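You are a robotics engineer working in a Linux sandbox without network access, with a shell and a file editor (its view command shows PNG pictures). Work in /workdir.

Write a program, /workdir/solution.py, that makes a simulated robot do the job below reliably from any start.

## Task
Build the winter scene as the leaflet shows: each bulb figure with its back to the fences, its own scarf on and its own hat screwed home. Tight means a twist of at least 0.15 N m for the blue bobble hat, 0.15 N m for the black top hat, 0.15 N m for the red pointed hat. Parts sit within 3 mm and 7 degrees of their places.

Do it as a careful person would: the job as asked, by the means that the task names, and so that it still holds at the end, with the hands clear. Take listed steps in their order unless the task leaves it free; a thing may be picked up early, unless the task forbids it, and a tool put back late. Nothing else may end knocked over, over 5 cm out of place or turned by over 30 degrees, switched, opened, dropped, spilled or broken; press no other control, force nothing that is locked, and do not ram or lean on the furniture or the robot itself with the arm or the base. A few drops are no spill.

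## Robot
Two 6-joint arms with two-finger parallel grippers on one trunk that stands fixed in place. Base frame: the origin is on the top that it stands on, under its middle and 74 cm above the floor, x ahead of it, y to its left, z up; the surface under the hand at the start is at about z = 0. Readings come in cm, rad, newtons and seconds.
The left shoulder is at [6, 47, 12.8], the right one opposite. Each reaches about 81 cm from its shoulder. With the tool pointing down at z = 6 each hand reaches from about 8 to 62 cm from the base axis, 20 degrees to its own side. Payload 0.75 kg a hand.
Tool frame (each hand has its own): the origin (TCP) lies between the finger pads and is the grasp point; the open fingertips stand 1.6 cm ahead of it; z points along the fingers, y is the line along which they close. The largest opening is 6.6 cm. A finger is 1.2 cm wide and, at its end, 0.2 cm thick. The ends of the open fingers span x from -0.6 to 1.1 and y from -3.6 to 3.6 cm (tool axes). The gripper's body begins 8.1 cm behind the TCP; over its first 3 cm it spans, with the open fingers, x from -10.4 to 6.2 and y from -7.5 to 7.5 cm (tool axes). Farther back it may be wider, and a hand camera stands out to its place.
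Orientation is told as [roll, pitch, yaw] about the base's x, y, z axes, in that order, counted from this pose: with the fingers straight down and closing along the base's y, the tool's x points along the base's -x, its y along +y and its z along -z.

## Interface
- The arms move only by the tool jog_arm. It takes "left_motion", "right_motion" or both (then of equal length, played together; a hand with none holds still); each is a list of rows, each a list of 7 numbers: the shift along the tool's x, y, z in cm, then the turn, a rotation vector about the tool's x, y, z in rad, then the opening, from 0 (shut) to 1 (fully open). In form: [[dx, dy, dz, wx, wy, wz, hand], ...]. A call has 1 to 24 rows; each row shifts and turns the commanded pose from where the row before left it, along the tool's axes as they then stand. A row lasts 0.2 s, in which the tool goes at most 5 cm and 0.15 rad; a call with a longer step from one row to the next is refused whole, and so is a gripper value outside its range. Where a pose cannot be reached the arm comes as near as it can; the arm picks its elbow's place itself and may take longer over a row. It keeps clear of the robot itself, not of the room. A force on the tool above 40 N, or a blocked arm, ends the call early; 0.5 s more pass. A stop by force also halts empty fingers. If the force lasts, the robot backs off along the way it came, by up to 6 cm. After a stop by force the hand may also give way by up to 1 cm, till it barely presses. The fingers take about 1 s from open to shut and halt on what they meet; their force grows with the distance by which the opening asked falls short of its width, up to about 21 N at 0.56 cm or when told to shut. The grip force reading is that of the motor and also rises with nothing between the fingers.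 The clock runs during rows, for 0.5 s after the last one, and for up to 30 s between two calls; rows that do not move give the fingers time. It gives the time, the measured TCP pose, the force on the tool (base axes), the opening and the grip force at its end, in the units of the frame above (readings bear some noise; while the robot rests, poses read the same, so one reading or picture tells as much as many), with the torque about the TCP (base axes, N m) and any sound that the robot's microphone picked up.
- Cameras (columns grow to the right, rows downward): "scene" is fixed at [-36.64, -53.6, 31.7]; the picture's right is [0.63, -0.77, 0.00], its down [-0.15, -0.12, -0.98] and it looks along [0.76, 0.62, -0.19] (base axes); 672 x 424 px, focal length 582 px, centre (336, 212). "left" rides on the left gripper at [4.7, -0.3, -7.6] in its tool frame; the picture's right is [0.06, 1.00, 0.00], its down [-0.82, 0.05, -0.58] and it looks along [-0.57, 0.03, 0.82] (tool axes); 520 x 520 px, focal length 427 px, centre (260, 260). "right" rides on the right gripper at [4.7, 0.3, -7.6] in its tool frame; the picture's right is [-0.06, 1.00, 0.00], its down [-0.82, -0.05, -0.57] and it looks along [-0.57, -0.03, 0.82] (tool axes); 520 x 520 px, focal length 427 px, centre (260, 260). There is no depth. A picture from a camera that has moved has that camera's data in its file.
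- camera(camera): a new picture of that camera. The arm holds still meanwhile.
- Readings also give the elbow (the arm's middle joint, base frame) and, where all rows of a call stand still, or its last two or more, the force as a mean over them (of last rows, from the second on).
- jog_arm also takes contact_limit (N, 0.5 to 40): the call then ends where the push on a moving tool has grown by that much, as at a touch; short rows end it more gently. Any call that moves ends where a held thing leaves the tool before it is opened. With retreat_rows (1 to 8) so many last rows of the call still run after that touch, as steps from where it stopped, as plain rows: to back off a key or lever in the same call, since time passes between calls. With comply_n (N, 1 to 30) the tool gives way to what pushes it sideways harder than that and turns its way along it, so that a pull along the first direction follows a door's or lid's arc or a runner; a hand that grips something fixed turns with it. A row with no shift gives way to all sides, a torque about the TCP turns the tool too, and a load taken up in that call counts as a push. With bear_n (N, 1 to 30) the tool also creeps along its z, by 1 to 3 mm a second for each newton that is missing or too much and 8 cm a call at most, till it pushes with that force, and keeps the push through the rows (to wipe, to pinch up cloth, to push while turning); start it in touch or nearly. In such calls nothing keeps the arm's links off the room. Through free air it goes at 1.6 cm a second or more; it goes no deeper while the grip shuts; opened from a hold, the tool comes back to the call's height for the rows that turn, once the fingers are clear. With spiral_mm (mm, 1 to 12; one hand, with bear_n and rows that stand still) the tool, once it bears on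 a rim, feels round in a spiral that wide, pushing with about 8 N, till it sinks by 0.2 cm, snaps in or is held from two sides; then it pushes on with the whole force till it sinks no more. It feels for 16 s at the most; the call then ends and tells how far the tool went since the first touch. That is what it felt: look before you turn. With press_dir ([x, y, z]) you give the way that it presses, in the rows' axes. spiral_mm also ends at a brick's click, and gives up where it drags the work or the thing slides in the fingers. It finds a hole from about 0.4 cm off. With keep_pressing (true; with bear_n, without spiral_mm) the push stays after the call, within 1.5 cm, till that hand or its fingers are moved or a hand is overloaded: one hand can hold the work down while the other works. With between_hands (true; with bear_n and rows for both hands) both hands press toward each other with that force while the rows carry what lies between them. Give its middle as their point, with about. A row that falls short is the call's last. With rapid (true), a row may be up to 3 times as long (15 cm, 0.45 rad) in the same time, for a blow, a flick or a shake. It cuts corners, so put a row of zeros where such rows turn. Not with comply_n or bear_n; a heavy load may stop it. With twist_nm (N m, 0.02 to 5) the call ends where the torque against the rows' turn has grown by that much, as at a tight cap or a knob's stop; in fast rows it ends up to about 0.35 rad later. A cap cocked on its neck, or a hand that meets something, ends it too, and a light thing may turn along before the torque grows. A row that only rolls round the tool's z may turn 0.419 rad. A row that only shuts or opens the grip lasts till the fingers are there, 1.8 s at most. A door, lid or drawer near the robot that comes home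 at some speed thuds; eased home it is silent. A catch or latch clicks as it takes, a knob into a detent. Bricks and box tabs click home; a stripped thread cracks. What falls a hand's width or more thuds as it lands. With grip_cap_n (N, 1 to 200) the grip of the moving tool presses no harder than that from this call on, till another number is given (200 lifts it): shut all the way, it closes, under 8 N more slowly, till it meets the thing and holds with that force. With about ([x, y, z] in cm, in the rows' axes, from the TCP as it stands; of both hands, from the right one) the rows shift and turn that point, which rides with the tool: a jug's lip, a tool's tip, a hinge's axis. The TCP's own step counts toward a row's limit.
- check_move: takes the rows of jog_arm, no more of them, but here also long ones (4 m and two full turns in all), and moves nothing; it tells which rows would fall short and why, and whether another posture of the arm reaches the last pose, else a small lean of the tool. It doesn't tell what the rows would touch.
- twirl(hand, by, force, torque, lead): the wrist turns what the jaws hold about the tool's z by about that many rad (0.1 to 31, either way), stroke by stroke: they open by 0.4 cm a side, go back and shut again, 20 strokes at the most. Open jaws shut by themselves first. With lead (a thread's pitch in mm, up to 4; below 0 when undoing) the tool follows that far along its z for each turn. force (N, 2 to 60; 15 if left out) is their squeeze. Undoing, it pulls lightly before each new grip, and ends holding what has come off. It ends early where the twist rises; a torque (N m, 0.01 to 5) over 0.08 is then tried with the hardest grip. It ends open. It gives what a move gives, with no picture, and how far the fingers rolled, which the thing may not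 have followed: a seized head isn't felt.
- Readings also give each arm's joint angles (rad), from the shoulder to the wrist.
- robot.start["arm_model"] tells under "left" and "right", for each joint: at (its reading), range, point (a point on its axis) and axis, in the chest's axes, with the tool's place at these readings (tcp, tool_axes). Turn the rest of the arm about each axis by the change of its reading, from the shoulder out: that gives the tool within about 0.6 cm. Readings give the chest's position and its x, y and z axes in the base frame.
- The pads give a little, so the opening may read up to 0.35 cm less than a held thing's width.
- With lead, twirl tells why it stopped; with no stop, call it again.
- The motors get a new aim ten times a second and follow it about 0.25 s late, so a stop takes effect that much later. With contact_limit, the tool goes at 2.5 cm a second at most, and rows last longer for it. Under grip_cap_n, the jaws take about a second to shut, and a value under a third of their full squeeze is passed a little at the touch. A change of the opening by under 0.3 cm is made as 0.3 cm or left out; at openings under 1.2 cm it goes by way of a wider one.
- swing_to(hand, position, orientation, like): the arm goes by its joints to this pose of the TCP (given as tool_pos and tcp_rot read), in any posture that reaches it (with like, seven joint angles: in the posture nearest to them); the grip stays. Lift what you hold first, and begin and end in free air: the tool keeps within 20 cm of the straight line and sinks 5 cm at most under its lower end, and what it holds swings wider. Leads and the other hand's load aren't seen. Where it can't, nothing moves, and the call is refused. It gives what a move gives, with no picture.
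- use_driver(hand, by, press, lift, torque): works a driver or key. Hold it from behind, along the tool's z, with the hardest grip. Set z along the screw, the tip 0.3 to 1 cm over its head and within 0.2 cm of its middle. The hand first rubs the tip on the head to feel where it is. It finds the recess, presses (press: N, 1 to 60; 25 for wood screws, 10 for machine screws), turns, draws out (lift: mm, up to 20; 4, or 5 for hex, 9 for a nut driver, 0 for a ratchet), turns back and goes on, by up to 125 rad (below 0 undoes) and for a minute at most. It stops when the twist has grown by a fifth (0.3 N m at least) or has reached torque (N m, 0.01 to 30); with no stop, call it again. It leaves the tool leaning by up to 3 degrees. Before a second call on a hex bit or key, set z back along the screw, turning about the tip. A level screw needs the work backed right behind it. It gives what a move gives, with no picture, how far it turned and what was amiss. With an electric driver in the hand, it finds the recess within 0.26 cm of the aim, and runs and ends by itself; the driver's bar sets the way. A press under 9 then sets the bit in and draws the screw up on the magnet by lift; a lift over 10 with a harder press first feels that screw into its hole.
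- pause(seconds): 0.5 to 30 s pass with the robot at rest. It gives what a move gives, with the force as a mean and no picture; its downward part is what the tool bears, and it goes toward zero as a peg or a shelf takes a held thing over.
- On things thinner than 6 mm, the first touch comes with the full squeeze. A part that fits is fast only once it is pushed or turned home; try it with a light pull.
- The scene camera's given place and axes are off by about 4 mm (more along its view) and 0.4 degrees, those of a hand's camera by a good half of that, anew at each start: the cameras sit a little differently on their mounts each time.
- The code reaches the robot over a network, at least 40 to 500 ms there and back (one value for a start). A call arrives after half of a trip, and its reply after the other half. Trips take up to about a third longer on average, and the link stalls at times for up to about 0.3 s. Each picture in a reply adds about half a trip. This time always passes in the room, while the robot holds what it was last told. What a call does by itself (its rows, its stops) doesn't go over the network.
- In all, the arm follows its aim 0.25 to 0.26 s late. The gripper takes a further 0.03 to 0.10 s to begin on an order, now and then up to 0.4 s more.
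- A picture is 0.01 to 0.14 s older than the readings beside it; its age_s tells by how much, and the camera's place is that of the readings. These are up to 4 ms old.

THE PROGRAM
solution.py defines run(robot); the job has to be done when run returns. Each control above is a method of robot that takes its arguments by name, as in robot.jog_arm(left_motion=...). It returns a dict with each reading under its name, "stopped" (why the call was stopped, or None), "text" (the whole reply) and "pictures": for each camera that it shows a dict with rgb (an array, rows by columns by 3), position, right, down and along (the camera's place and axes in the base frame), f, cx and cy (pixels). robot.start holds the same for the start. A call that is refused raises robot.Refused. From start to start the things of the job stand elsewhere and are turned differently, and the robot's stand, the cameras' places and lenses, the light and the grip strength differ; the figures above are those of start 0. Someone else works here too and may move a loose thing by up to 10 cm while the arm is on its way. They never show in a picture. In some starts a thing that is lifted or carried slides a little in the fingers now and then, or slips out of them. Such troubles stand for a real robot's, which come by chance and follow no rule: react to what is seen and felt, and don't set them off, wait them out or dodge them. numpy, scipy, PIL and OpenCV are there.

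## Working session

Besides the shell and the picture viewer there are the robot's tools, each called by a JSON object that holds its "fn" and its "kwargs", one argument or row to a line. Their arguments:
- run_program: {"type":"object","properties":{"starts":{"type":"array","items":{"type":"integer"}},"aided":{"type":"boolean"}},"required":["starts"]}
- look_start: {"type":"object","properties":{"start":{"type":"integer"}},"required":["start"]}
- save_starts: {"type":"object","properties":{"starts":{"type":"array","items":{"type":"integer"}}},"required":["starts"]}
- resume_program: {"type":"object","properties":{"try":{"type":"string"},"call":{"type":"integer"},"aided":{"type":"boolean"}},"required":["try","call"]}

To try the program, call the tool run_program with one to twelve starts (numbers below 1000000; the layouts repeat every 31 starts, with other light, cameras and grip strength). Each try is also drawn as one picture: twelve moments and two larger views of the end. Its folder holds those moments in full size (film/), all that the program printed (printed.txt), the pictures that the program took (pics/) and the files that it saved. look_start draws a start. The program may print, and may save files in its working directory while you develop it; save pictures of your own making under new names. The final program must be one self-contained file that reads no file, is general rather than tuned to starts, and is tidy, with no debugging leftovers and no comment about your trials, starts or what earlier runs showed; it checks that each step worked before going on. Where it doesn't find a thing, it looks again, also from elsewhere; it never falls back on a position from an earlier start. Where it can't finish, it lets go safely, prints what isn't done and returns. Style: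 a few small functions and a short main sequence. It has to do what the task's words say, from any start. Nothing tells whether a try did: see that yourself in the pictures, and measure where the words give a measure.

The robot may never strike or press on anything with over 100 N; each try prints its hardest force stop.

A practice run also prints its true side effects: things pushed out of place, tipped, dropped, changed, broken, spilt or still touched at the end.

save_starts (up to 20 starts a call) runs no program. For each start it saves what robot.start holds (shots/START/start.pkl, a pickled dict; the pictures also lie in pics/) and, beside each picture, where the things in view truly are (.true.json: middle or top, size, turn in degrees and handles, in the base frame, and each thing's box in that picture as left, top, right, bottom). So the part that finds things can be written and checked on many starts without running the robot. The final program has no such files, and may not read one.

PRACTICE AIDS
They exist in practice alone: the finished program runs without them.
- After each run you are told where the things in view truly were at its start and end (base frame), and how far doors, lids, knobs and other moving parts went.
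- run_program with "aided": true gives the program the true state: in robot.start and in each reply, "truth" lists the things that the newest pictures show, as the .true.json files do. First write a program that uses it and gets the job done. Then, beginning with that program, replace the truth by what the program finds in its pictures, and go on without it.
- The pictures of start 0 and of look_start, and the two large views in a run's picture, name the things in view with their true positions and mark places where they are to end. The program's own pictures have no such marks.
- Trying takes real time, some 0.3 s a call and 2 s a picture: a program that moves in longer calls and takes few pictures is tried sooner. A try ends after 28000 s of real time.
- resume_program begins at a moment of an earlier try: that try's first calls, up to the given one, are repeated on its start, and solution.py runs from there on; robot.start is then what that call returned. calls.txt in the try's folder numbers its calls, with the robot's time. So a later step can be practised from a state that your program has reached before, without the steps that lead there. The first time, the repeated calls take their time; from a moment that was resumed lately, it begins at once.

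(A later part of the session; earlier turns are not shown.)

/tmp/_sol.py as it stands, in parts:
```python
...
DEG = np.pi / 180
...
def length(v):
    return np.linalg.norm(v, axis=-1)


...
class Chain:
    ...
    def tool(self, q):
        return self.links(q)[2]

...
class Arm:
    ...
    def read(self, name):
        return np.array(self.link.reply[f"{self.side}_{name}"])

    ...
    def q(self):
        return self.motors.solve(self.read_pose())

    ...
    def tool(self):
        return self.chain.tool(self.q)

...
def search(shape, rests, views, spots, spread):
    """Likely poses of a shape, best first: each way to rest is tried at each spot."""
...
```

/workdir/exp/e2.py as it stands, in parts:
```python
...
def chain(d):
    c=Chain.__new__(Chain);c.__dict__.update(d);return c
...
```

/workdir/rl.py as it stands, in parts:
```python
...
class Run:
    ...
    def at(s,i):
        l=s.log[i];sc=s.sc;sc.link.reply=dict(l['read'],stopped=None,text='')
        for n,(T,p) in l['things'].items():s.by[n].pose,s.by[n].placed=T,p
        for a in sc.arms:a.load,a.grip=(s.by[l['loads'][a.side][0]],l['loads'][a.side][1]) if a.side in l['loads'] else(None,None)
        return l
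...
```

```bash
cd /workdir && cat src/a_geom.py src/c_models.py
```

```text
"""Builds the winter scene: figures, scarves, hats, fences and trees, in the leaflet's order.

Lengths are in cm and angles in rad. A pose is a 4 x 4 matrix; a part's own z is its upright axis.
"""
import itertools
from contextlib import suppress
from copy import copy
from dataclasses import dataclass, field
from functools import cached_property

import cv2
import numpy as np
from scipy.optimize import least_squares
from scipy.spatial import ConvexHull, KDTree
from scipy.spatial.transform import Rotation

DEG = np.pi / 180
UP = np.array([0.0, 0.0, 1.0])
FINGERS_DOWN = np.diag([-1.0, 1.0, -1.0])
WAIST_LIMIT, BACK_LIMIT = 1.335, -0.55  # farther round or farther back, the arm meets the robot's body


class Trouble(Exception):
    """A step did not work; the caller looks again and retries, or gives up safely."""


class Unseen(Trouble):
    """The pictures do not show a held thing well."""


# ---------------------------------------------------------------- geometry

def rot_x(a):
    c, s = np.cos(a), np.sin(a)
    return np.array([[1.0, 0, 0], [0, c, -s], [0, s, c]])


def rot_y(a):
    c, s = np.cos(a), np.sin(a)
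    return np.array([[c, 0, s], [0, 1.0, 0], [-s, 0, c]])


def rot_z(a):
    c, s = np.cos(a), np.sin(a)
    return np.array([[c, -s, 0], [s, c, 0], [0, 0, 1.0]])


def rot(vector):
    return cv2.Rodrigues(np.array(vector, float))[0]


def rot_vector(R):
    return Rotation.from_matrix(R).as_rotvec()


def pose(R=np.eye(3), p=(0, 0, 0)):
    T = np.eye(4)
    T[:3, :3], T[:3, 3] = R, p
    return T


def shift(x=0.0, y=0.0, z=0.0):
    return pose(p=(x, y, z))


def inv(T):
    return pose(T[:3, :3].T, -T[:3, :3].T @ T[:3, 3])


def carry(T, points):
    """Points given in the frame T, told in the frame that T is given in."""
    return np.asarray(points) @ T[:3, :3].T + T[:3, 3]


def nudged(T, step):
    """T after a small turn (step[:3]) and shift (step[3:]) in its own axes."""
    return T @ pose(rot(step[:3]), step[3:])


def step_between(A, B):
    D = inv(A) @ B
    return np.r_[rot_vector(D[:3, :3]), D[:3, 3]]


def unit(v):
    return v / np.maximum(np.linalg.norm(v, axis=-1, keepdims=True), 1e-9)


def length(v):
    return np.linalg.norm(v, axis=-1)


def wrap(angle, period=2 * np.pi):
    return (angle + period / 2) % period - period / 2


def heading(T):
    return np.arctan2(T[1, 0], T[0, 0])


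def lean(T):
    return np.arccos(np.clip(T[2, 2], -1, 1))


def flattened(T):
    """The pose as it would be, standing upright on the table."""
    return pose(rot_z(heading(T)), T[:3, 3] * [1, 1, 0])


def grid(*axes):
    return np.stack(np.meshgrid(*axes, indexing="ij"), -1).reshape(-1, len(axes))


def axes_along(direction):
    """Axes whose z has this direction."""
    z = unit(direction)
    return rot_z(np.arctan2(z[1], z[0])) @ rot_y(np.arccos(np.clip(z[2], -1, 1)))


def hand_axes(yaw, pitch=0.0, roll=0.0):
    """Tool axes; with a negative pitch the fingers point out along the yaw."""
    return rot_z(yaw) @ rot_y(pitch) @ rot_x(roll) @ FINGERS_DOWN


class Chain:
    """Kinematics of one arm: waist, shoulder, elbow and a wrist whose three axes meet.

    Joint angles are the motors' readings; offsets and stand tell how the true arm differs from them.
    """

    def __init__(self, model, chest):
        points, at = np.array(model["point"]), model["at"]
        upper = points[3] - points[1]
        self.sign = model["axis"][0][2]
        self.shoulder = points[1] + chest
        self.upper, self.fore = length(upper), length(points[5] - points[3])
        self.hand = length(model["tcp"] - points[5])
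        self.crook = np.arctan2(length(upper[:2]), upper[2]) * np.sign(upper[0]) - at[1]
        self.low, self.high = np.delete(model["range"], 2, axis=0).T
        self.low[[0, 1, 2, 4]], self.high[0] = (-WAIST_LIMIT, BACK_LIMIT, self.crook + 0.2, 0.25), WAIST_LIMIT
        self.offsets, self.stand = np.zeros(6), shift(*self.shoulder)

    def links(self, q):
        """Elbow, wrist and tool pose."""
        q = q + self.offsets
        waist = self.stand[:3, :3] @ rot_z(self.sign * q[0])
        elbow = self.stand[:3, 3] + waist @ rot_y(q[1] + self.crook)[:, 2] * self.upper
        fore = waist @ rot_y(q[1] + q[2])
        wrist = elbow + fore[:, 2] * self.fore
        R = fore @ rot_z(self.sign * q[3]) @ rot_y(q[4]) @ rot_z(self.sign * q[5])
        return elbow, wrist, pose(R, wrist + R[:, 2] * self.hand)

    def tool(self, q):
        return self.links(q)[2]

    def solve(self, T):
        """Joint angles for a tool pose (or an array of them), with the elbow up and the wrist bent downward."""
        T = inv(self.stand) @ T
        w = T[..., :3, 3] - T[..., :3, 2] * self.hand
        bend = np.arccos(np.clip((length(w) ** 2 - self.upper ** 2 - self.fore ** 2) / (2 * self.upper * self.fore), -1, 1))
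        tip = np.arctan2(length(w[..., :2]), w[..., 2])
        tip = tip - np.arctan2(self.fore * np.sin(bend), self.upper + self.fore * np.cos(bend))
        waist = np.arctan2(w[..., 1], w[..., 0])
        level = (T[..., 0, :3] + 1j * T[..., 1, :3]) * np.exp(-1j * waist)[..., None]
        steep = (T[..., 2, :3] + 1j * level.real) * np.exp(-1j * (tip + bend))[..., None]
        x, y, z = steep.imag, level.imag, steep.real  # the tool's axes along those of the forearm
        return wrap(np.stack([self.sign * waist, tip - self.crook, bend + self.crook,
                              self.sign * np.arctan2(y[..., 2], x[..., 2]), np.arccos(np.clip(z[..., 2], -1, 1)),
                              self.sign * np.arctan2(z[..., 1], -z[..., 0])], -1) - self.offsets)

    def slack(self, q):
        """How far the joints are from their ends, a straight elbow and a straight wrist."""
        return np.minimum(q - self.low, self.high - q).min(-1)


def finger(side):
    tip = grid((-0.12, 0.82), (0, 0.12), (1.6,))
    root = grid((-3.3, 2.4), (0.3, 2.6), (-4.3, -8))
    return Block(np.r_[tip, root] * [1, side, 1])


FINGERS = [Shape(finger(side), spacing=0.6) for side in (-1, 1)]
HAND = Shape(box(2.8, 7.5, (-10.3, -8)), box((2.8, 6.3), 1.4, (-10, -7.2)), box((-10.6, -2.8), 2.6, (-14, -9.3)),
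             box(2.8, 3.2, (-23, -10.3)), spacing=1.2)
LIMB = Shape(Lathe([(0, -3, "black"), (3.8, -2, "black"), (3.8, 32, "black"), (0, 33.5, "black")]), spacing=3)
TRUNK = Shape(Lathe([(0, 0, "mirror"), (6, 0, "mirror"), (6, 12, "blue"), (3, 14, "blue"), (3, 40, "blue"), (0, 40, "blue")]),
              spacing=3)
ARM_BASE = Shape(Lathe([(r, z, "black") for r, z in ((0, 0), (11.5, 0), (11.5, 2), (7, 2), (7, 14), (0, 14))]),
                 box((-19, 0), 6, (0, 7)), spacing=3)


def hand_pieces(tool, width):
    """The hand's shapes with their poses."""
    return [(HAND, tool)] + [(shape, tool @ shift(y=side * width / 2)) for shape, side in zip(FINGERS, (-1, 1))]


def arc(radius, z, first, last, paint, count=6):
    """A stretch of a ball's profile, between two latitudes in degrees."""
    return [(radius * np.cos(a), z + radius * np.sin(a), paint) for a in np.linspace(first, last, count) * DEG]


FACINGS = np.arange(-180, 180, 2) * DEG


def log_colour(paint):
    darkest, lightest, red, blue, _ = PAINTS[paint]
    return (darkest + lightest) / 2 + np.array([red, 0, blue]) - (red + blue) / 3


def bulb(body, waist, face, *patches):
    """A figure that faces its own -y; its patches of paint are (z, half height, half angle, paint).

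    For each patch it has a mark: points all round the figure at that height, the half angle, and the change of colour.
    """
    ball = arc(3.0, 4.4, -60, -7, body, 7)[:-1] + [(2.98, 4.05, waist)] + arc(3.0, 4.4, 7.6, 28, body, 4)
    neck = [(2.18, 6.5, body), (1.92, 7.0, face), (1.52, 8.0, face), (1.33, 8.9, face)]
    cap = [(1.27, 9.3, "mirror"), (1.27, 11.1, "black"), (0.85, 11.38, "black"), (0, 11.48, "black")]
    shape = Shape(Lathe([(0, 1.4, "white"), (1.45, 1.4, "white")] + ball + neck + cap), box(1.35, 1.35, (0, 1.4), "brown", True))
    heights, radii = np.array([(z, r) for r, z, _ in ball + neck + cap]).T
    around = np.arctan2(shape.points[:, 0], -shape.points[:, 1])
    for z, tall, wide, paint in patches:
        shape.paints[np.hypot((shape.points[:, 2] - z) / tall, around / (wide * DEG)) < 0.9] = PAINT[paint]
        levels = z + tall * np.array([-0.35, 0, 0.35])
        belt = np.stack(np.broadcast_arrays(*np.multiply.outer([np.sin(FACINGS), -np.cos(FACINGS)], np.interp(levels, heights, radii)),
                                            levels), -1)
        shape.marks.append((belt, wide * DEG, log_colour(paint) - log_colour(body if z < 7 else face)))
    return shape


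def tree():
    profile = [(0, 0, "brown"), (0.3, 0, "brown"), (0.385, 0.1, "brown"), (0.385, 2.8, "leaf")]
    for r, z in ((1.97, 2.8), (1.97, 3.9), (1.1, 5), (1.55, 5), (1.55, 5.9), (0.75, 7.1), (1.17, 7.1), (1.15, 7.95), (0, 9.8)):
        profile.append((r, z, "leaf"))
    return Shape(Lathe(profile), spacing=0.4)


def fence():
    post = [(r, z, "stick") for r, z in ((0, 0), (0.15, 0), (0.235, 0.1), (0.235, 5.6), (0.15, 5.7), (0, 5.7))]
    picket = np.r_[grid((-0.5, 0.5), (-0.22, 0.22), (1.65, 5.7)), grid((0,), (-0.22, 0.22), (6.4,))]
    rails = [box(3.9, y, z, "stick") for y in ((-0.4, -0.22), (0.22, 0.4)) for z in ((2.2, 3.1), (4.3, 5.2))]
    return Shape(*rails, *(Lathe(post, x) for x in (-3, 3)), *(Block(picket + [x, 0, 0], "stick") for x in (-1.6, 0, 1.6)),
                 spacing=0.4)


def scarf(paint):
    section = (2.2, 0), (2.7, 0), (2.84, 0.25), (2.84, 0.75), (2.7, 1), (2.2, 1), (2.08, 0.75), (2.08, 0.25), (2.2, 0)
    return Shape(Lathe([(r, z, paint) for r, z in section]), spacing=0.4)


def hat(brim, body, crown):
    inside = [(0, 2.1, body), (1.37, 2.1, body), (1.37, 0.3, brim), (1.5, 0, brim)]
    return Shape(Lathe(inside + [(2.1, 0, brim), (2.1, 0.4, brim)] + crown), spacing=0.4)


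def board(*rails):
    return Shape(box(12, 13, (0, 0.8), "wood"), *(box(11, y, (0.8, z), "wood") for y, z in rails), spacing=1.5)


PENGUIN = bulb("black", "black", "black", (4.4, 2.1, 46, "white"), (8.35, 0.95, 49, "white"))
SNOWMAN = bulb("white", "white", "white", *((z, 0.22, 5, "black") for z in (4.05, 5.05, 6.0)), (8.3, 0.2, 11, "brown"))
ELF = bulb("green", "black", "skin", *((z, 0.15, 8, "yellow") for z in (3.95, 4.9, 5.75)), (8.12, 0.2, 11, "red"))
TREE, FENCE = tree(), fence()
BOBBLE_HAT = hat("white", "blue", [(1.7, 0.4, "blue"), (1.7, 2.35, "blue"), (1.5, 2.9, "blue"), (0.9, 3.35, "blue")]
                 + arc(0.55, 4.0, -60, 90, "white"))
TOP_HAT = hat("black", "black", [(1.72, 0.4, "red"), (1.72, 1.1, "black"), (1.72, 3.43, "black"), (0, 3.43, "black")])
POINTED_HAT = hat("white", "red", [(1.72, 0.4, "red"), (1.72, 2.3, "red")] + arc(0.57, 5.6, -60, 90, "white"))
FIGURE_BOARD = board(((4.5, 9.5), 2.3), ((-3.2, -0.8), 2.3), ((-10.2, -7.8), 2.3))
HAT_BOARD = board(((-7.8, -7.0), 1.5), ((-5.0, -4.2), 1.5))
LEAFLET = Shape(Block(np.r_[grid((-22, 22), (-9.6, 9.6), (0,)), grid((-22, 22), (-2, 2), (26.5,))]), spacing=5)
WALLS = Shape(box(60, (65.5, 80), (0, 70)), box((36, 50), 80, (0, 70)), spacing=20)  # from midway between the boards
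UNSEEN = Shape(box((15, 70), 70, (0, 13)), box((48, 80), 70, (0, 30)), box((66, 80), 70, (0, 70)), box(80, (62, 80), (0, 70)),
               spacing=20)
```

```bash
cd /workdir && cat > _c.py <<'E'
from rl import *
R=Run('042_start41');sc=R.sc
for a in sc.arms:print(a.side,a.chain.crook,a.chain.low,a.chain.high,np.array(R.start['arm_model'][a.side]['range']).round(2).tolist(),a.errors[:6]/DEG)
for i in range(158,len(R.log)):
    l=R.at(i);a=sc.arms[l['side']=='right'];print(i,l['t'],l['side'],l['tag'],a.q.round(2),a.tool[:3,3].round(1),a.read('force'),a.read('joint angles'))
# force versus elbow over all recent logs
import glob
D=[]
for d in sorted(glob.glob('runs/04[012]_start*')):
    try:R=Run(d[5:])
    except Exception:continue
    for i in range(len(R.log)):
        l=R.at(i);a=R.sc.arms[l['side']=='right']
        D.append((a.q[2],length(a.read('force')),a.q[4]))
D=np.array(D)
for lo in np.arange(0.1,1.0,0.05):
    m=(D[:,0]>=lo)&(D[:,0]<lo+.05)
    if m.any():print('%.2f n%d med %.1f max %.1f'%(lo,m.sum(),np.median(D[m,1]),D[m,1].max()))
E
python _c.py
```

```text
left 0.19575206945618356 [-1.33 -0.55  0.4  -3.05  0.25 -3.05] [1.33 1.22 3.11 3.05 2.2  3.05] [[-3.05, 3.05], [-1.82, 1.22], [0.0, 0.0], [0.03, 3.11], [-3.05, 3.05], [-1.83, 2.2], [-3.05, 3.05]] [ 0.71 -0.08  0.16 -3.03 -0.08  1.12]
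right 0.1959286761869476 [-1.33 -0.55  0.4  -3.05  0.25 -3.05] [1.33 1.22 3.11 3.05 2.2  3.05] [[-3.05, 3.05], [-1.82, 1.22], [0.0, 0.0], [0.03, 3.11], [-3.05, 3.05], [-1.83, 2.2], [-3.05, 3.05]] [ 1.09  0.28 -0.21 -1.74 -1.73 -1.8 ]
158 None left advance [ 0.15  0.51  1.17  0.24  2.08 -2.36] [43.1 37.4 16.9] [-10.1   1.5  -2. ] [ 0.15  0.51  0.    1.17  0.23  2.08 -2.36]
159 None left advance [ 0.53 -0.25  2.28  0.06  1.11  1.97] [27.6 33.7 10. ] [0.4 1.2 2.7] [ 0.54 -0.25  0.    2.28  0.05  1.11  1.97]
160 None right advance [ 1.2   0.28  1.04 -0.22  1.49 -1.59] [27.6 -1.4 29.3] [-3.9 -7.9 -6. ] [ 1.2   0.28  0.    1.04 -0.22  1.49 -1.59]
161 None right advance [ 0.67  0.88  0.35  0.56  1.8  -1.24] [44.  -2.8 19.7] [8.  5.5 6. ] [ 0.67  1.04  0.    0.04  0.59  1.93 -1.15]
162 None right  [ 0.65  0.94  0.27  0.67  1.86 -0.56] [43.3 -2.8 19.7] [25.3 19.6 10.4] [ 0.65  1.02  0.    0.11  0.69  1.92 -0.51]
163 None right  [ 1.14  0.74  0.35 -0.03  1.7   0.04] [30.7  6.5 25.8] [ 0.8  1.6 -2.9] [ 1.14  0.9   0.    0.04 -0.03  1.86  0.04]
164 None left  [0.68 0.27 1.68 0.06 1.18 0.68] [38.  19.8  8.9] [-1.8  1.2  2.1] [0.68 0.27 0.   1.68 0.07 1.18 0.68]
165 None left review [ 0.16 -0.46  2.26  0.69  1.37 -1.15] [25.3 31.7 19.2] [0.7 0.  2.9] [ 0.16 -0.46  0.    2.26  0.69  1.37 -1.15]
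166 None left review [ 0.38 -0.46  2.11  0.57  1.38 -1.45] [24.6 28.5 22.3] [-4.   2.1 -2.8] [ 0.38 -0.46  0.    2.11  0.57  1.39 -1.45]
167 None left review [ 1.29  0.62  0.54 -0.26  1.97  1.53] [24.4  0.5 26.4] [-2.5 10.4 -4.6] [ 1.29  0.62  0.    0.54 -0.26  1.98  1.53]
168 None left review [ 0.42  0.71  0.89  0.69  2.07 -2.21] [41.5 18.8 17.1] [ 2.5 -1.7  3.2] [ 0.42  0.71  0.    0.89  0.69  2.07 -2.21]
0.25 n1 med 33.7 max 33.7
0.35 n10 med 6.5 max 13.8
0.40 n11 med 9.2 max 15.2
0.45 n43 med 14.4 max 17.0
0.50 n54 med 15.4 max 18.4
0.55 n53 med 15.3 max 17.8
0.60 n71 med 14.7 max 18.5
0.65 n82 med 14.8 max 17.5
0.70 n92 med 14.0 max 17.4
0.75 n98 med 12.0 max 19.0
0.80 n116 med 12.0 max 17.2
0.85 n123 med 10.9 max 16.2
0.90 n135 med 10.6 max 16.5
0.95 n143 med 11.0 max 15.0
```

```bash
cd /workdir && cat > _c.py <<'E'
from rl import *
import glob
for d in sorted(glob.glob('runs/0[34]*_start*')):
    try:R=Run(d[5:])
    except Exception:continue
    for i in range(len(R.log)):
        l=R.log[i]
        for s in('left','right'):
            j=l['read'][s+'_joint angles']
            if j[3]<0.42 and (s==l['side']):print(d[5:],i,l['tag'],s,j)
E
python _c.py | head -60; grep -c "joint 3 at its end" runs/0[34]*/out.txt | grep -v ":0"
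```

```text
033_start1 185 advance right [1.269, 0.726, 0.0, 0.414, 0.091, 0.986, -0.058]
038_start32 190 advance left [0.607, 0.916, 0.0, 0.36, 0.417, 1.868, -2.442]
038_start32 204 advance left [0.607, 1.061, 0.0, 0.068, 0.433, 2.032, -2.361]
038_start32 205 advance left [0.853, 1.035, 0.0, 0.077, 0.077, 2.203, -0.368]
038_start34 5 calibrate_arms left [1.204, 0.824, 0.0, 0.391, -0.311, 2.18, -2.431]
038_start43 122 advance left [1.018, 0.916, 0.0, 0.337, -0.403, 1.962, 2.59]
038_start43 164 advance right [1.239, 0.675, 0.0, 0.351, -0.04, 1.662, 2.271]
038_start43 216 review left [0.735, 0.693, 0.0, 0.405, 0.422, 1.99, -2.901]
038_start47 2 calibrate_arms left [1.138, 0.756, 0.0, 0.398, -0.073, 1.784, -2.707]
040_start43 137 advance left [0.75, 0.651, 0.0, 0.382, 0.072, 2.073, 1.489]
040_start43 178 advance left [0.752, 0.649, 0.0, 0.389, 0.066, 2.07, 1.494]
040_start47 207 advance right [1.255, 0.623, 0.0, 0.405, -0.124, 2.105, 1.232]
040_start49 139 advance right [1.094, 0.853, 0.0, 0.408, -0.471, 1.873, 2.297]
040_start49 146 advance right [1.093, 0.853, 0.0, 0.393, -0.475, 1.881, 2.29]
040_start49 160 advance right [1.094, 0.859, 0.0, 0.387, -0.473, 1.885, 2.299]
040_start53 136 advance left [1.278, 0.798, 0.0, 0.396, -0.499, 1.834, 2.133]
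041_start51 85 advance left [0.482, 0.923, 0.0, 0.389, 0.473, 2.15, -2.084]
041_start61 142 advance left [1.201, 0.698, 0.0, 0.393, -0.307, 1.979, 1.414]
042_start41 127 advance right [0.848, 0.901, 0.0, 0.41, -0.236, 1.939, 1.874]
042_start41 161 advance right [0.667, 1.037, 0.0, 0.044, 0.586, 1.927, -1.152]
042_start41 162  right [0.648, 1.021, 0.0, 0.108, 0.686, 1.923, -0.506]
042_start41 163  right [1.136, 0.899, 0.0, 0.037, -0.026, 1.864, 0.035]
042_start97 74 advance right [0.738, 1.059, 0.0, 0.398, 0.822, 1.89, -2.105]
runs/042_start41/out.txt:2
```

```bash
cd /workdir && cat src/j_plan.py
```

```text
# ---------------------------------------------------------------- planning

MEETINGS = np.array([pose(R, (x, 0, 29)) for x in (27, 35) for R in Rotation.random(900, random_state=0).as_matrix()])


@dataclass
class Move:
    """One hand takes a thing and brings it somewhere."""
    arm: Arm
    grip: np.ndarray  # the thing's pose in the tool's frame
    start: np.ndarray
    end: np.ndarray
    last: bool = False


def grips_of(thing, firm):
    """The grips in which the shut fingers touch the thing only where they pinch it, and a cost for each."""
    grips, costs = [], []
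    pinches = [pinch for pinch in thing.pinches if pinch.firm == firm]
    for (rank, pinch), pitch in itertools.product(enumerate(pinches), np.arange(-140, 141, 10) * DEG):
        fingers = hand_pieces(inv(pinch.grip(0, pitch)), pinch.width + 0.4)
        if gap_between(fingers, [(thing.shape, np.eye(4))], 1) > 0:
            for turn in ANY_TURN if thing.shape.marks else (0,):
                grips.append(pinch.grip(turn * DEG, pitch))
                costs.append(abs(pitch) + 0.3 * rank)
    return np.array(grips), np.array(costs)


def rise_for(thing):
    """How far above its place a thing is held before it goes in."""
    return thing.depth + (1.8 if thing.snug else 1.0)


def lift_for(thing):
    """How far a thing is lifted straight up from where it rests: from a figure, till it is clear of it."""
    return max(2.6, rise_for(thing) if thing.pose[2, 3] > 5 else 0)


class Holds:
    """The ways for an arm to hold a thing, in each of some grips, at any of some poses.

    For each it has three postures: at the pose, risen above it, and with the fingers drawn off.
    """

    def __init__(self, arm, thing, poses, grips, rise, obstacles, ease=1.0):
        self.arm, self.thing, self.poses, self.grips, self.obstacles, self.ease = arm, thing, poses, grips, obstacles, ease
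        T = np.array(poses)[:, None] @ np.linalg.inv(grips)
        spans = [carry(grip, thing.shape.points) for grip in grips]
        back = np.array([shift(z=span[np.abs(span[:, 0]) < 2, 2].min(initial=0) - 2.4) for span in spans])
        leaning = arm.chain.solve(np.array([T @ back @ pose(rot_y(lean)) for lean in (0, 0.2, -0.2)]))
        first_easy = np.minimum(arm.chain.slack(leaning), 0.1).argmax(0)
        off = np.take_along_axis(leaning, first_easy[None, ..., None], 0)[0]
        self.postures = np.stack([arm.chain.solve(T), arm.chain.solve(shift(z=rise) @ T), off], -2)
        slack = arm.chain.slack(self.postures).min(-1)
        bend = self.postures[..., 2].min(-1) - arm.chain.crook
        strains = (0.6 * np.arccos(np.clip(-T[..., 2, 2], -1, 1)) ** 2 + 4 * np.maximum(0.4 - slack, 0) ** 2
                   + 12 * np.maximum(0.65 - bend, 0) ** 2)
        easy = (slack > 0.025 + 0.035 * ease) & (np.ptp(self.postures, axis=-2).max(-1) < 0.9)
        self.strains, self.known = np.where(easy, strains, np.inf), {}

    def crowding(self, p, g, also=()):
        """A cost for how near the open hand comes to other things; infinite if it would touch."""
        at, _, off = self.postures[p, g]
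        cost, obstacles = 0, [*self.obstacles, *also]
        for q in (at, (at + off) / 2, off):
            hand, *fingers, upper, fore = self.arm.pieces(q, self.thing.jaws_for(self.grips[g]))[:5]
            tips = gap_between(fingers, obstacles, min(1.2, lowest(fingers) + 0.1))
            body = gap_between([hand, upper, fore], obstacles, min(3.0, lowest([hand])))
            if tips < 0.25 * self.ease - 0.1 or body < 0.5 * self.ease + 0.15:
                return np.inf
            cost = max(cost, (1.2 - tips) ** 2 + 0.2 * (3 - body) ** 2)
        return cost

    def best(self, g=0):
        """For a grip: the least cost, and the index of the pose that has it."""
        if g not in self.known:
            self.known[g] = (np.inf, 0)
            for p in np.argsort(self.strains[:, g]):
                if not self.strains[p, g] < self.known[g][0] - 0.05:
                    break
                self.known[g] = min(self.known[g], (self.strains[p, g] + self.crowding(p, g), p))
        return self.known[g]

    def pose_for(self, g):
        return self.poses[self.best(g)[1]]


def postures_for(arm, thing, T, grip, rise=0.0):
    """The arm's postures that hold the thing at a pose, risen above it, and with the fingers drawn off."""
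    return Holds(arm, thing, [T], [grip], rise, []).postures[0, 0]


def upright_at(spot):
    return [pose(rot_z(turn * DEG), (*spot[:2], 0)) for turn in ANY_TURN]


def rests(scene, thing, lying, count=12):
    """Ways to set the thing down on bare table within easy reach of one arm or both, each a list of poses."""
    radius = 1 + (thing.shape.radius if lying else length(thing.shape.half[:2]))
    free = scene.ground.free_spots(radius)
    free = free[np.min([shape.distance(carry(inv(T), free + UP)) for shape, T in scene.around(thing)], 0) > radius]
    far = np.array([np.abs(length((free - arm.chain.shoulder)[:, :2]) - 42) for arm in scene.arms])
    costs = np.array([far.min(0) + 0.15 * length(free - thing.middle), far.max(0)]) + np.maximum(18 - free[:, 0], 0)
    for k in range(count if len(free) else 0):
        spot = free[costs[k % 2].argmin()]
        costs += 100 * (length(free - spot) < 6)
        for way in range(0, 360, 60) if lying else ():
            yield [shift(*spot) @ T for T in resting(thing.shape, thing.tilts[-1:], (way,), (90, 270))]
        if not lying:
            yield upright_at(spot)


class Planner:
    """Finds ways to bring a thing to its place, where needed by way of the table or from hand to hand."""

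    def __init__(self, scene, thing, ease, firm=True):
        self.scene, self.thing, self.ease, self.obstacles = scene, thing, ease, scene.around(thing)
        self.grips, self.costs = grips_of(thing, firm)
        self.lying, start = lean(thing.pose) > 45 * DEG, thing.pose
        if self.lying and thing.shape is not FENCE:  # a round thing's roll is counted from the top
            start = start @ pose(rot_z(np.arctan2(start[2, 1], start[2, 0])))
        self.takes, self.puts = self.holds(thing.alike(start), lift_for(thing)), self.holds(thing.places(), rise_for(thing))

    def holds(self, poses, rise=2.6):
        return [Holds(arm, self.thing, poses, self.grips, rise, self.obstacles, self.ease) for arm in self.scene.arms]

    def move(self, takes, puts, limit):
        """The cheapest move of one hand that costs less than the limit, or None."""
        best = None
        for take, put in zip(takes, puts):
            least = self.costs + take.strains.min(0) + put.strains.min(0)
            for g in np.argsort(least):
                if not least[g] < limit - 0.1:
                    break
                cost = self.costs[g] + take.best(g)[0]
                if cost < limit and cost + put.best(g)[0] < limit:
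                    limit = cost + put.best(g)[0]
                    best = Move(take.arm, self.grips[g], take.pose_for(g), put.pose_for(g), puts is self.puts)
        return best

    def direct(self, limit):
        face_unknown = self.thing.shape.marks and self.lying
        move = None if face_unknown else self.move(self.takes, self.puts, limit)
        return move and [move]

    def goes_on(self, rest, limit):
        """Whether the thing can be taken from this pose to its place or, if it lies, at least be stood up."""
        takes = self.holds(self.thing.alike(rest))
        if lean(rest) > 45 * DEG and self.thing.stands and self.move(takes, self.holds(upright_at(rest[:2, 3])), limit):
            return True
        return bool(self.move(takes, self.puts, limit))

    def by_table(self, limit, lying=False, onward=None):
        """A move that sets the thing down where it can be taken anew, in the grips of this planner or of the onward one."""
        for ends in rests(self.scene, self.thing, lying) if (self.lying if lying else self.thing.stands) else ():
            move = self.move(self.takes, self.holds(ends), limit)
            if move and (onward or self).goes_on(move.end, limit):
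                return [move]
        return None

    def meeting(self, giver, first, second):
        """A pose in the air at which the thing can go from this arm's grip to the other's, as each of them has it."""
        thing, taker = self.thing, self.scene.other(giver)
        for grip in thing.alike(second)[::1 + len(thing.fits) // 10]:
            if gap_between(*(hand_pieces(inv(g), thing.jaws_for(g)) for g in (first, grip)), 0.9) < 0.9:
                continue
            give, take = (Holds(arm, thing, MEETINGS, [g], 0, self.obstacles) for arm, g in ((giver, first), (taker, grip)))
            strains = (give.strains + take.strains)[:, 0]
            for p in np.argsort(strains)[:6]:
                if strains[p] + sum(a.crowding(p, 0, b.arm.pieces(b.postures[p, 0, 0], 2)[:5])
                                    for a, b in ((give, take), (take, give))) < 6:
                    return MEETINGS[p], MEETINGS[p] @ inv(grip) @ second
        return None

    def by_hand(self, limit):
        """Two moves, between which the thing goes from one hand to the other."""
        count, options = len(self.grips), []
        for take, put in () if self.thing.stands else zip(self.takes, self.puts[::-1]):
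            takes, puts = ([holds.best(g)[0] for g in range(count)] for holds in (take, put))
            options += [(takes[g] + puts[h] + self.costs[h], take, put, g, h) for g in range(count) for h in range(count)]
        for cost, take, put, g, h in sorted((option for option in options if option[0] < limit), key=lambda option: option[0]):
            meeting = self.meeting(take.arm, self.grips[g], self.grips[h])
            if meeting:
                return [Move(take.arm, self.grips[g], take.pose_for(g), meeting[0]),
                        Move(put.arm, self.grips[h], meeting[1], put.pose_for(h), True)]
        return None


def plan_moves(scene, thing):
    """The next moves on the thing's way to its place."""
    for ease, limit in ((1, 5), (0.2, 7.5)):
        planner = Planner(scene, thing, ease)
        moves = (planner.direct(limit - 1.3) or planner.by_table(limit - 1.3) or planner.direct(limit) or planner.by_table(limit)
                 or planner.by_hand(limit + 2) or planner.by_table(limit, lying=True))
        if not (moves or thing.pinches[-1].firm):
            makeshift = Planner(scene, thing, ease, False)
            moves = makeshift.by_table(limit, False, planner) or makeshift.by_table(limit, True, planner)
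        if moves:
            return moves
    raise Trouble(f"there is no way to bring the {thing.name} to its place")


def plaque_slack(scene, T):
    """With the plaque at this pose: how easily the hats and fences are reached from straight above."""
    spots = [carry(T, (*pocket, 13.3)) for pocket in PLAQUE.POCKETS] + [carry(T, (x, 5, z)) for x in (-4.7, 4.7) for z in (7, 10)]
    slacks = []
    for arm in scene.arms:
        tools = [pose(hand_axes(np.arctan2(*(spot - arm.chain.shoulder)[1::-1])), spot) for spot in spots]
        slacks.append(arm.chain.slack(arm.chain.solve(np.array(tools))))
    return np.max(slacks, 0).min()


def better_plaque_pose(scene, first):
    """A free pose near the plaque's first one at which the arms reach it well, or None if it lies well enough."""
    def cost(T):
        step = step_between(scene.plaque.pose, T)
        return 0.004 * length(step[3:]) + 0.06 * length(step[:3]) - min(plaque_slack(scene, T), 0.12)

    if plaque_slack(scene, scene.plaque.pose) > 0.085:
        return None
    others = scene.around(scene.plaque)
    steps = [(x, y, turn) for x, y, turn in grid(np.arange(-4, 4.1, 0.5), np.arange(-4, 4.1, 0.5), (-18, -9, 0, 9, 18))
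             if np.hypot(x, y) < 4.05]
    for T in sorted((first @ pose(rot_z(turn * DEG), (x, y, 0)) for x, y, turn in steps), key=cost):
        if cost(T) > cost(scene.plaque.pose) - 0.01:
            break
        way = step_between(scene.plaque.pose, T)
        gaps = [gap_between([(PLAQUE, nudged(scene.plaque.pose, share * way))], others, 1) for share in (0, 0.5, 1)]
        if min(gaps[1:]) >= min(gaps[0], 0.9):
            return T
    return None
```

```bash
cd /workdir && python - <<'E'
import glob,re
rows=[]
for f in sorted(glob.glob('runs/04[012]_start*/out.txt')):
    cur=''
    for l in open(f):
        m=re.search(r'== (.*?) \d+ cpu',l)
        if m:cur=m.group(1)
        m=re.search(r'near (\w+ \w+)? ?(\[.*?\]|\d+) m([\d.]+).*tilt (\d+)/(\d+).*\| d\[(.*?)\] t([\d.]+)',l)
        if m:
            n=m.group(1) or cur
            if 'tree' in n or 'fence' in n:rows.append((n.split()[1],'rev' if m.group(1) else 'ins',float(m.group(7)),int(m.group(5)),f[5:16],m.group(3)))
import collections
for k in('tree','fence'):
  for w in('ins','rev'):
    r=[x for x in rows if x[0]==k and x[1]==w]
    print(k,w,len(r),'true0: fit',sorted(x[2] for x in r if x[3]==0)[-8:],'true>0',[(x[2],x[3],x[4]) for x in r if x[3]>0])
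E
grep -n "== left tree" -A22 runs/042_start42/out.txt | cut -c1-200 | tail -50
```

```text
tree ins 36 true0: fit [0.0, 0.1, 0.1, 0.1, 0.1, 0.1, 0.1, 0.1] true>0 [(0.0, 5, '042_start42'), (0.0, 5, '042_start42'), (0.0, 5, '042_start42'), (0.0, 5, '042_start42'), (0.0, 5, '042_start42')]
tree rev 32 true0: fit [0.1, 0.1, 0.1, 0.1, 0.1, 0.1, 0.1, 0.1] true>0 [(0.0, 5, '042_start42')]
fence ins 53 true0: fit [0.0, 0.0, 0.0, 0.1, 0.1, 0.1, 0.1, 0.1] true>0 [(0.0, 3, '040_start39'), (0.0, 3, '040_start39'), (0.0, 3, '040_start39'), (6.5, 7, '040_start47'), (6.3, 5, '040_start55'), (0.0, 5, '040_start55'), (5.1, 3, '041_start50'), (0.1, 3, '041_start50'), (0.1, 3, '041_start50'), (0.1, 2, '041_start50'), (5.3, 5, '041_start51'), (5.3, 5, '041_start51'), (0.0, 3, '041_start54'), (0.1, 4, '041_start54'), (14.0, 7, '041_start66'), (7.2, 7, '041_start84'), (0.0, 4, '041_start84'), (0.0, 4, '041_start84'), (0.0, 4, '041_start84'), (6.3, 6, '042_start40'), (0.0, 3, '042_start40'), (0.0, 3, '042_start40'), (0.0, 3, '042_start40'), (6.6, 7, '042_start42'), (0.0, 3, '042_start42'), (0.0, 2, '042_start57')]
fence rev 32 true0: fit [0.0, 0.0, 0.1, 0.1, 0.1, 0.1, 0.1, 0.1] true>0 [(0.0, 4, '040_start39'), (6.4, 5, '040_start55'), (0.1, 2, '041_start50'), (6.0, 6, '041_start51'), (0.1, 4, '041_start54'), (5.2, 5, '041_start84'), (0.0, 3, '042_start40'), (0.0, 4, '042_start42')]
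215- 2301   base s0.88 n92 d[ 0.02 -0.02  0.  ] t0.0 y0.2
216- 2301   load [186, 187, 188] s0.61 n192 d[ 0.07 -0.05  0.33] t1.8 y0.0 Tmm[-0.6  0.8  1.5] tilt 1/1
217- 2321   lineup 21s d[-0.01  0.06 -0.01] t0.3 y-0.5
218- 2334   home d[ 0.45 -0.25  0.09] t1.1 y-0.2 [-0.1  1.4 18.2] 2.23
219: 2338  == left tree 2 cpu235 real1658 mem417 call1036
220- 2351   near  [189, 190] m0.65(l0.37 s0.39 n107) Terr[-0.14  0.05 -0.1 ] tilt 0/5 | d[ 0.26  0.04 -0.08] t0.0 y1.9
221- 2351   find left tree [189, 190] m0.61(l0.40 s0.34 n95) Terr[-0.16  0.02 -0.06] tilt 0/5
222- 2364   near  [189, 190, 191] m0.78(l0.42 s0.37 n148) Terr[-0.16 -0.1  -0.18] tilt 0/5 | d[ 0.26 -0.11 -0.16] t0.0 y0.3
223- 2364   find left tree [189, 190, 191] m0.76(l0.44 s0.35 n141) Terr[-0.13 -0.09 -0.14] tilt 0/5
224- 2364  == right tree 1 cpu239 real1674 mem417 call1044
225- 2374   near  [192, 193] m1.01(l0.36 s0.64 n193) Terr[-0.14  0.08 -0.03] tilt 0/0 
226- 2374   plan left p0 @[0.  0.  7.7] in
227- 2382   last 194 m0.71(l0.32 s0.66 n88) [ 0.09 -0.11  0.02] Terr[-0.05 -0.03 -0.01] tilt 0/0
228- 2389   grasp left 2.23 [-0.11  0.    0.04]
229- 2415   base s0.86 n62 d[-0.04  0.01  0.  ] t0.0 y-0.2
230- 2415   load [196, 197, 198] s0.66 n239 d[ 0.05  0.12 -0.  ] t1.8 y-0.0 Tmm[ 0.7 -0.2 -0.4] tilt 2/2
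231- 2424   lineup 9s d[ 0.02 -0.03 -0.07] t0.5 y-0.2
232- 2438   home d[-0.05 -0.04 -0.02] t0.3 y-0.2 [ 1.4 -2.   9.7] 2.23
233- 2443  == right tree 2 cpu244 real1719 mem417 call1083
234- 2457   near  [199, 200] m1.07(l0.42 s0.65 n182) Terr[-0.01  0.04 -0.03] tilt 0/0 | d[ 0.01  0.04 -0.02] t0.0 y-0.2
235- 2457  review
236- 2494   near bobble hat [202, 203, 204, 205] m1.15(l0.50 s0.64 n161) Terr[ 0.06  0.08 -0.01] tilt 0/0 | d[-0.05  0.12  0.07] t0.0 y1.1
237- 2494   near top hat [202, 203, 204, 205] m1.17(l0.43 s0.74 n154) Terr[ 0.01  0.05 -0.03] tilt 0/0 | d[-0.08  0.01 -0.  ] t0.0 y4.3
238- 2494   near pointed hat [202, 203, 204, 205] m1.29(l0.52 s0.77 n181) Terr[ 0.01  0.07 -0.06] tilt 0/0 | d[-0.01 -0.01  0.  ] t0.0 y1.6
239- 2494   near left fence [202, 203, 204, 205] m0.84(l0.27 s0.57 n382) Terr[-0.06  0.03  0.02] tilt 0/4 yaw0 | d[ 0.   -0.15  0.03] t0.0 y-0.2
240- 2494   near right fence [202, 203, 204, 205] m0.94(l0.28 s0.65 n506) Terr[-0.04  0.04  0.08] tilt 0/0 yaw0 | d[0.04 0.05 0.09] t0.0 y-0.2
241- 2494   near left tree [202, 203, 204, 205] m0.70(l0.41 s0.40 n110) Terr[-0.23 -0.12 -0.2 ] tilt 0/5 | d[ 0.21 -0.3  -0.18] t0.0 y-7.0
--
243: 2494  == left tree 3 cpu258 real1753 mem417 call1102
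244- 2516   near  [206, 207] m0.56(l0.29 s0.38 n108) Terr[-0.13  0.09  0.09] tilt 0/5 | d[ 0.28 -0.08  0.1 ] t0.0 y0.1
245- 2516   find left tree [206, 207] m0.50(l0.32 s0.31 n87) Terr[-0.05  0.04  0.05] tilt 0/5
246- 2523   near  [206, 207, 208] m0.71(l0.39 s0.34 n143) Terr[-0.01  0.03  0.07] tilt 0/5 | d[ 0.41 -0.12  0.08] t0.0 y-6.4
247- 2523   find left tree [206, 207, 208] m0.70(l0.37 s0.34 n146) Terr[-0.01  0.04  0.05] tilt 0/5
248- 2529   near  [206, 207, 208, 209] m0.82(l0.39 s0.43 n241) Terr[-0.13  0.08  0.11] tilt 0/5 | d[ 0.28 -0.09  0.12] t0.0 y-6.3
249- 2529   find left tree [206, 207, 208, 209] m0.78(l0.37 s0.41 n228) Terr[-0.12  0.07  0.09] tilt 0/5
250-The winter scene is built.
251- 2539  final penguin [ 0.03 -0.14  0.06] tilt 0 yaw -2.0
252- 2539  final snowman [ 0.   -0.02  0.06] tilt 0 yaw -2.0
253- 2539  final elf [ 0.01 -0.    0.06] tilt 0 yaw -1.0
254- 2539  final yellow scarf [ 0.03 -0.14  0.  ] tilt 1 yaw -0.0
255- 2539  final red scarf [0.06 0.11 0.  ] tilt 4 yaw 0.0
256- 2539  final purple scarf [ 0.01 -0.    0.  ] tilt 0 yaw -0.0
257- 2539  final bobble hat [ 0.03 -0.14  0.07] tilt 0 yaw -0.0
258- 2539  final top hat [ 0.   -0.02  0.03] tilt 0 yaw -0.0
259- 2539  final pointed hat [ 0.01 -0.    0.05] tilt 0 yaw 0.0
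260- 2539  final left fence [-0.02 -0.27 -0.  ] tilt 4 yaw 0.0
261- 2539  final right fence [ 0.01  0.04 -0.  ] tilt 0 yaw 0.0
262- 2539  final left tree [ 0.37 -0.24 -0.  ] tilt 5 yaw -0.0
263- 2539  final right tree [-0.1   0.07 -0.  ] tilt 0 yaw -0.0
264- 2539  VERDICT ['left tree 0.44 t5 y0'] cpu264 real1775
```

```bash
cd /workdir && cat src/g_find.py
```

```text
# ---------------------------------------------------------------- finding things

RANDOM = np.random.default_rng(1)


def likeness(shape, poses, views, count=100, edge=1.0):
    """For each pose, up to 1: how well the shape's paints fill its outline in the views, and end there.

    Each view comes with a mask of what counts in it.
    """
    points, paints = (column[:, :1 + (edge > 0), :count] for column in shape.looks)
    R, p = poses[:, :3, :3], poses[:, :3, 3]
    middles, total, seen = R @ shape.middle + p, np.zeros(len(poses)), np.zeros(len(poses))
    for view, mask in views:
        k = np.flatnonzero(view.shows(middles) & (length(middles - view.eye) < 50 + shape.radius))
        side = (np.einsum("hi,hij->hj", view.eye - middles[k], R[k]) @ SIDES.T).argmax(1)
        cells = view.cells(points[side] @ R[k, None].swapaxes(2, 3) + p[k, None, None])
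        counts = mask.take(cells)
        odds = view.odds.take(cells + paints[side] * mask.size) / np.float32(100)
        inside, beside = (odds[:, 0] * counts[:, 0]).mean(1), (np.maximum(odds[:, -1], 0) * counts[:, -1]).sum(1)
        share = counts[:, 0].mean(1)
        total[k] += np.maximum(inside - edge * share * (beside + 2) / (counts[:, -1].sum(1) + 4), -0.3)
        seen[k] += share
    return total / (seen + 1.2) - 0.3 * np.exp(-3 * seen)


def jostled(poses, shape, spread):
    """The poses, each tilted, turned and moved at random about the shape's middle."""
    steps = RANDOM.normal(size=(len(poses), 6)) * spread
    moved = poses.copy()
    moved[:, :3, :3] = Rotation.from_rotvec(steps[:, :3]).as_matrix() @ poses[:, :3, :3]
    moved[:, :3, 3] += steps[:, 3:] + (poses - moved)[:, :3, :3] @ shape.middle
    return moved


def climb(shape, poses, views, spread, tries, count):
    """Each pose replaced by the likeliest of some near it; best first, with their likenesses."""
    around = np.array([poses] + [jostled(poses, shape, spread) for _ in range(tries)])
    scores = likeness(shape, around.reshape(-1, 4, 4), views, count).reshape(tries + 1, -1)
    order = np.argsort(-scores.max(0))
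    return around[scores.argmax(0)[order], order], scores.max(0)[order]


def distinct(shape, poses, count, apart):
    """The first poses that differ from one another in place or in the way that they point."""
    marks = np.c_[poses[:, :3, :3] @ shape.middle + poses[:, :3, 3], 2 * apart * poses[:, :3, 2]]
    return poses[np.sort(np.unique(np.round(marks / apart), axis=0, return_index=True)[1])[:count]]


def scattered(shape, poses, count):
    """The first poses, of which only a small share may come from any one part of the table."""
    parts = np.round((poses[:, :2, :3] @ shape.middle + poses[:, :2, 3]) / 7) @ [1, 100]
    order = np.argsort(parts, kind="stable")
    rank = np.arange(len(order)) - np.searchsorted(parts[order], parts[order])
    return poses[np.sort(order[rank < 2 + count // 12])[:count]]


def search(shape, rests, views, spots, spread):
    """Likely poses of a shape, best first: each way to rest is tried at each spot."""
    poses = np.repeat(rests, len(spots), 0)
    poses[:, :3, 3] += np.tile(spots, (len(rests), 1))
    scores = np.concatenate([likeness(shape, some, views, 10, 0) for some in np.array_split(poses, 1 + len(poses) // 9000)])
    poses = poses[np.argsort(-scores)[:60000]]
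    for kept, tries, count, size in ((3000, 1, 20, 1), (500, 6, 30, 1), (150, 10, 50, 0.8), (50, 16, 100, 0.6),
                                     (20, 30, 100, 0.4), (14, 30, 100, 0.3), (12, 30, 100, 0.2)):
        poses = scattered(shape, distinct(shape, poses, None, 2 * spread[3] / size ** 0.5), kept)
        poses, _ = climb(shape, poses, views, size * spread, tries, count)
    return poses


def resting(shape, tilts, turns, rolls=(0,)):
    """Poses of the shape at these angles in degrees, with its middle over the origin and its lowest point at z = 0."""
    poses = []
    for turn, tilt, roll in grid(turns, tilts, rolls) * DEG:
        R = rot_z(turn) @ rot_x(tilt) @ rot_z(roll)
        poses.append(pose(R, [*-(R @ shape.middle)[:2], -(shape.points @ R[2]).min()]))
    return poses


def face_scores(shape, T, views, others):
    """For each of the FACINGS: how plainly the pictures show a figure's marks there, set off from what lies beside them."""
    scores, apart = np.zeros(len(FACINGS)), wrap(FACINGS - FACINGS[:, None])
    for view, (belt, wide, change) in itertools.product(views, shape.marks):
        points = carry(T, belt.reshape(-1, 3))
        outward = unit(points - carry(T, (0, 0, 4.4 if belt[0, 1, 2] < 7 else 7.8)))
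        weight = np.clip(3 * (unit(view.eye - points) * outward).sum(1) - 0.6, 0, 1) * view.shows(points)
        weight[weight > 0] *= ~hidden(view.eye, points[weight > 0], [(shape, T), *others, *view.robot], 0.1)
        tone = np.log(sample(view.image, view.pixels(points), 0) + 10) @ change / (change @ change)
        inner, outer = min(2 * wide, 0.25), 0.2
        windows = np.array([[np.abs(side * apart - wide + inner / 2 + 0.01) < inner / 2,
                             np.abs(side * apart - wide - outer / 2 - 0.02) < outer / 2] for side in (-1, 1)])
        seen, sums = (windows @ v.reshape(-1, 3).mean(1) / windows.sum(-1) for v in (weight, weight * tone))
        tones = np.where(seen > 0.2, sums / (seen + 1e-9), np.nan)
        steps = (np.minimum if wide < 0.3 else np.fmin)(*(tones[:, 0] - tones[:, 1]))
        scores += np.nan_to_num(seen.min(1).mean(0) * np.clip(steps, -0.1, 1))
    return scores


def facing_from(scores):
    """The turn that brings a figure's front to its marks, and whether they show; if not, the likeliest quarter turn."""
    facing = FACINGS[scores.argmax()]
    if scores.max() - scores[np.abs(wrap(FACINGS - facing)) > 35 * DEG].max() > 0.4:
        return facing, True
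    quarters = np.arange(4) * np.pi / 2
    return max(quarters, key=lambda turn: scores[np.abs(wrap(FACINGS - turn)) < 7 * DEG].max() + 0.3 * (turn == 0)), False


def resting_fit(shape, T, masked, others):
    """The fit of a thing that rests near this pose; one that is nearly upright is taken to be quite so."""
    views = [view for view, _ in masked if view.shows(carry(T, shape.middle)[None])[0]]
    views = sorted(views, key=lambda view: length(view.eye - T[:3, 3]))[:5]
    if not views:
        return Fit(T, np.zeros((6, 6)), 0, 0)
    fit = fit_outline(shape, T, views, doubt(0.2, 0.5), others, (8, 6, 4, 3, 2))
    T, tilt = fit.pose, 0.05
    if lean(T) < 5 * DEG:
        T, tilt = pose(rot_z(heading(T)), carry(T, shape.middle)) @ shift(*-shape.middle), 1e-4
    facing, face_seen = facing_from(face_scores(shape, T, views, others))
    fit = fit_outline(shape, T @ pose(rot_z(facing)), views, doubt(0.07, 0.2, tilt), others, (4, 3, 2, 2))
    fit.face_seen = face_seen
    fit.likeness = likeness(shape, fit.pose[None], masked)[0]
    return fit


def best_fit(thing, poses, masked, others):
    """The best of the fits that start from these poses; one at a tilt that the thing seldom has counts for less."""
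    def worth(fit):
        return fit.merit - 0.15 * (np.abs(lean(fit.pose) / DEG - np.array([0, *thing.tilts])).min() > 6)

    return max((resting_fit(thing.shape, T, masked, others) for T in poses), key=worth)


def find(thing, views, others, near=None, reach=15.0):
    """The fit of a thing at its likeliest pose on the table; the other pieces are known to be something else."""
    shape, step = thing.shape, 1.4 if near is None else 0.8
    spots = grid(np.arange(8, 70, step), np.arange(-54, 62, step), (0.2, 1.1))
    if near is not None:
        spots = spots[length(spots[:, :2] - near[:2]) < reach]
    rolls = thing.turns[:2 if shape.marks else 1]
    rests = resting(shape, (0,), thing.turns) + resting(shape, thing.tilts, range(0, 360, 30), rolls)
    masks = [(shape, T) for shape, T in others if shape not in (PLAQUE, FIGURE_BOARD, HAT_BOARD, WALLS)]
    masked = [(view, view.unexplained(masks + view.robot)) for view in views]
    poses = search(shape, rests, masked, spots, np.array([0.08, 0.08, 0.15, 0.4, 0.4, 0.4]) * (step / 1.4) ** 0.5)
    return best_fit(thing, distinct(shape, poses, 6, 1.2), masked, others)


def poses_near(shape, guess, masked, turn, move):
    """The guess, and the likeliest poses that are about this far from it."""
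    spread = np.array([turn, turn, turn / 2, move, move, move])
    poses = np.r_[[guess], jostled(np.array([guess] * 7), shape, spread)]
    for size in (0.7, 0.5, 0.35, 0.2):
        poses, _ = climb(shape, poses, masked, size * spread, 20, 100)
    return [guess, *distinct(shape, poses, 2, 1)]


def masks_for(thing, T, views, others):
    """The views, each with a mask that leaves out the robot and the things that stand in front of this one."""
    def in_front(view):
        far = length(view.eye - carry(T, thing.shape.middle))
        return [(shape, S) for shape, S in others if shape.radius < 10 and length((S - T)[:2, 3]) > 2
                and length(view.eye - carry(S, shape.middle)) < far]

    return [(view, view.unexplained(in_front(view) + view.robot[1:3])) for view in views]


def find_near(thing, views, others):
    """The fit of a thing that rests about where it is thought to be."""
    masked = masks_for(thing, thing.pose, views, others)
    poses = poses_near(thing.shape, thing.pose, masked, 0.1, 0.5)
    if thing.shape is FENCE:
        poses += [T @ shift(x=picket) for T in poses[:2] for picket in (-1.6, 1.6)]
    return best_fit(thing, poses, masked, others)


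class Ground:
    """The table from above, in cells of 1 cm: where it looks bare and where it looks like wood."""
    CORNER, SIZE = np.array([6, -58]), (78, 124)

    def __init__(self, views):
        self.bare, self.wood = self.looks(views, "table", 0), self.looks(views, "wood", 0.8)
        self.room = cv2.distanceTransform((cv2.blur(self.bare, (2, 2)) > 0.1).astype(np.uint8), cv2.DIST_L2, 0)

    def looks(self, views, paint, height):
        cells = grid(*map(np.arange, self.SIZE), (height,)) + [*self.CORNER, 0]
        total, count = np.zeros((2, len(cells)), np.float32)
        for view in views:
            k = np.flatnonzero(view.shows(cells) & (length(cells - view.eye) < 60))
            k = k[~hidden(view.eye, cells[k], view.robot)]
            total[k] += view.paint(PAINT[paint], view.pixels(cells[k]))
            count[k] += 1
        return (total / np.maximum(count, 1)).reshape(self.SIZE)

    def find_patch(self, image, half, turns):
        """The pose of the rectangle that best covers a patch of the image, which is then wiped from it."""
        best = (-np.inf,)
        for turn in np.array(turns) * DEG:
            outside = (np.abs(grid(*[np.arange(-30, 31)] * 2) @ rot_z(turn)[:2, :2]) - half).max(1).reshape(61, 61)
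            template = (np.clip(-2 * outside, -1, 1) * (outside < 3)).astype(np.float32)
            _, score, _, (j, i) = cv2.minMaxLoc(cv2.filter2D(image, -1, template, borderType=cv2.BORDER_CONSTANT))
            best = max(best, (score, turn, i, j))
        T = pose(rot_z(best[1]), (*(self.CORNER + best[2:]), 0))
        self.wipe(image, T, half)
        return T

    def wipe(self, image, T, half):
        corners = carry(T, grid((-1, 1), (-1, 1), (0,)) * [*half, 0])[:, :2] - self.CORNER
        cv2.fillConvexPoly(image, cv2.convexHull(np.round(corners[:, ::-1]).astype(np.int32)), 0)

    def furniture(self, views, scarves):
        """The figure board, the hat board, on whose rails the scarves lie, and the leaflet and walls beyond them."""
        def fits(shape, T):
            near = sorted(views, key=lambda view: length(view.eye + 30 * view.pose[:3, 2] - T[:3, 3]))[:8]
            return [fit_outline(shape, T @ pose(rot_z(k * np.pi / 2)), near, doubt(0.05, 1, 0.001, 0.02), (), (9, 6, 4, 2))
                    for k in range(4)]

        wood, covered = np.maximum(self.wood, 0) - np.maximum(self.bare, 0), np.maximum(0.1 - self.bare, 0)
        hats, figures = sorted((self.find_patch(wood, (12, 13), range(0, 180, 2)) for _ in range(2)),
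                               key=lambda T: length(T[:3, 3] - scarves))
        figures = max(fits(FIGURE_BOARD, figures), key=lambda fit: fit.support).pose
        hats = max(fits(HAT_BOARD, hats), key=lambda fit: fit.support - length(carry(fit.pose, (0, -6, 2)) - scarves) / 50).pose
        behind = np.abs(grid(*map(np.arange, self.SIZE)) + self.CORNER - (figures + hats)[:2, 3] / 2 - (26, 0)) < (13, 27)
        covered *= behind.all(1).reshape(self.SIZE)
        leaflet = self.find_patch(covered.clip(0, 0.2), LEAFLET.half[:2], range(60, 121, 3))
        return [(FIGURE_BOARD, figures), (HAT_BOARD, hats), (LEAFLET, leaflet), (WALLS, shift(*(figures + hats)[:3, 3] / 2))]

    def free_spots(self, radius):
        """Points on bare table with this much room around them."""
        return np.c_[np.argwhere(self.room > radius) + self.CORNER, np.zeros((self.room > radius).sum())]
```

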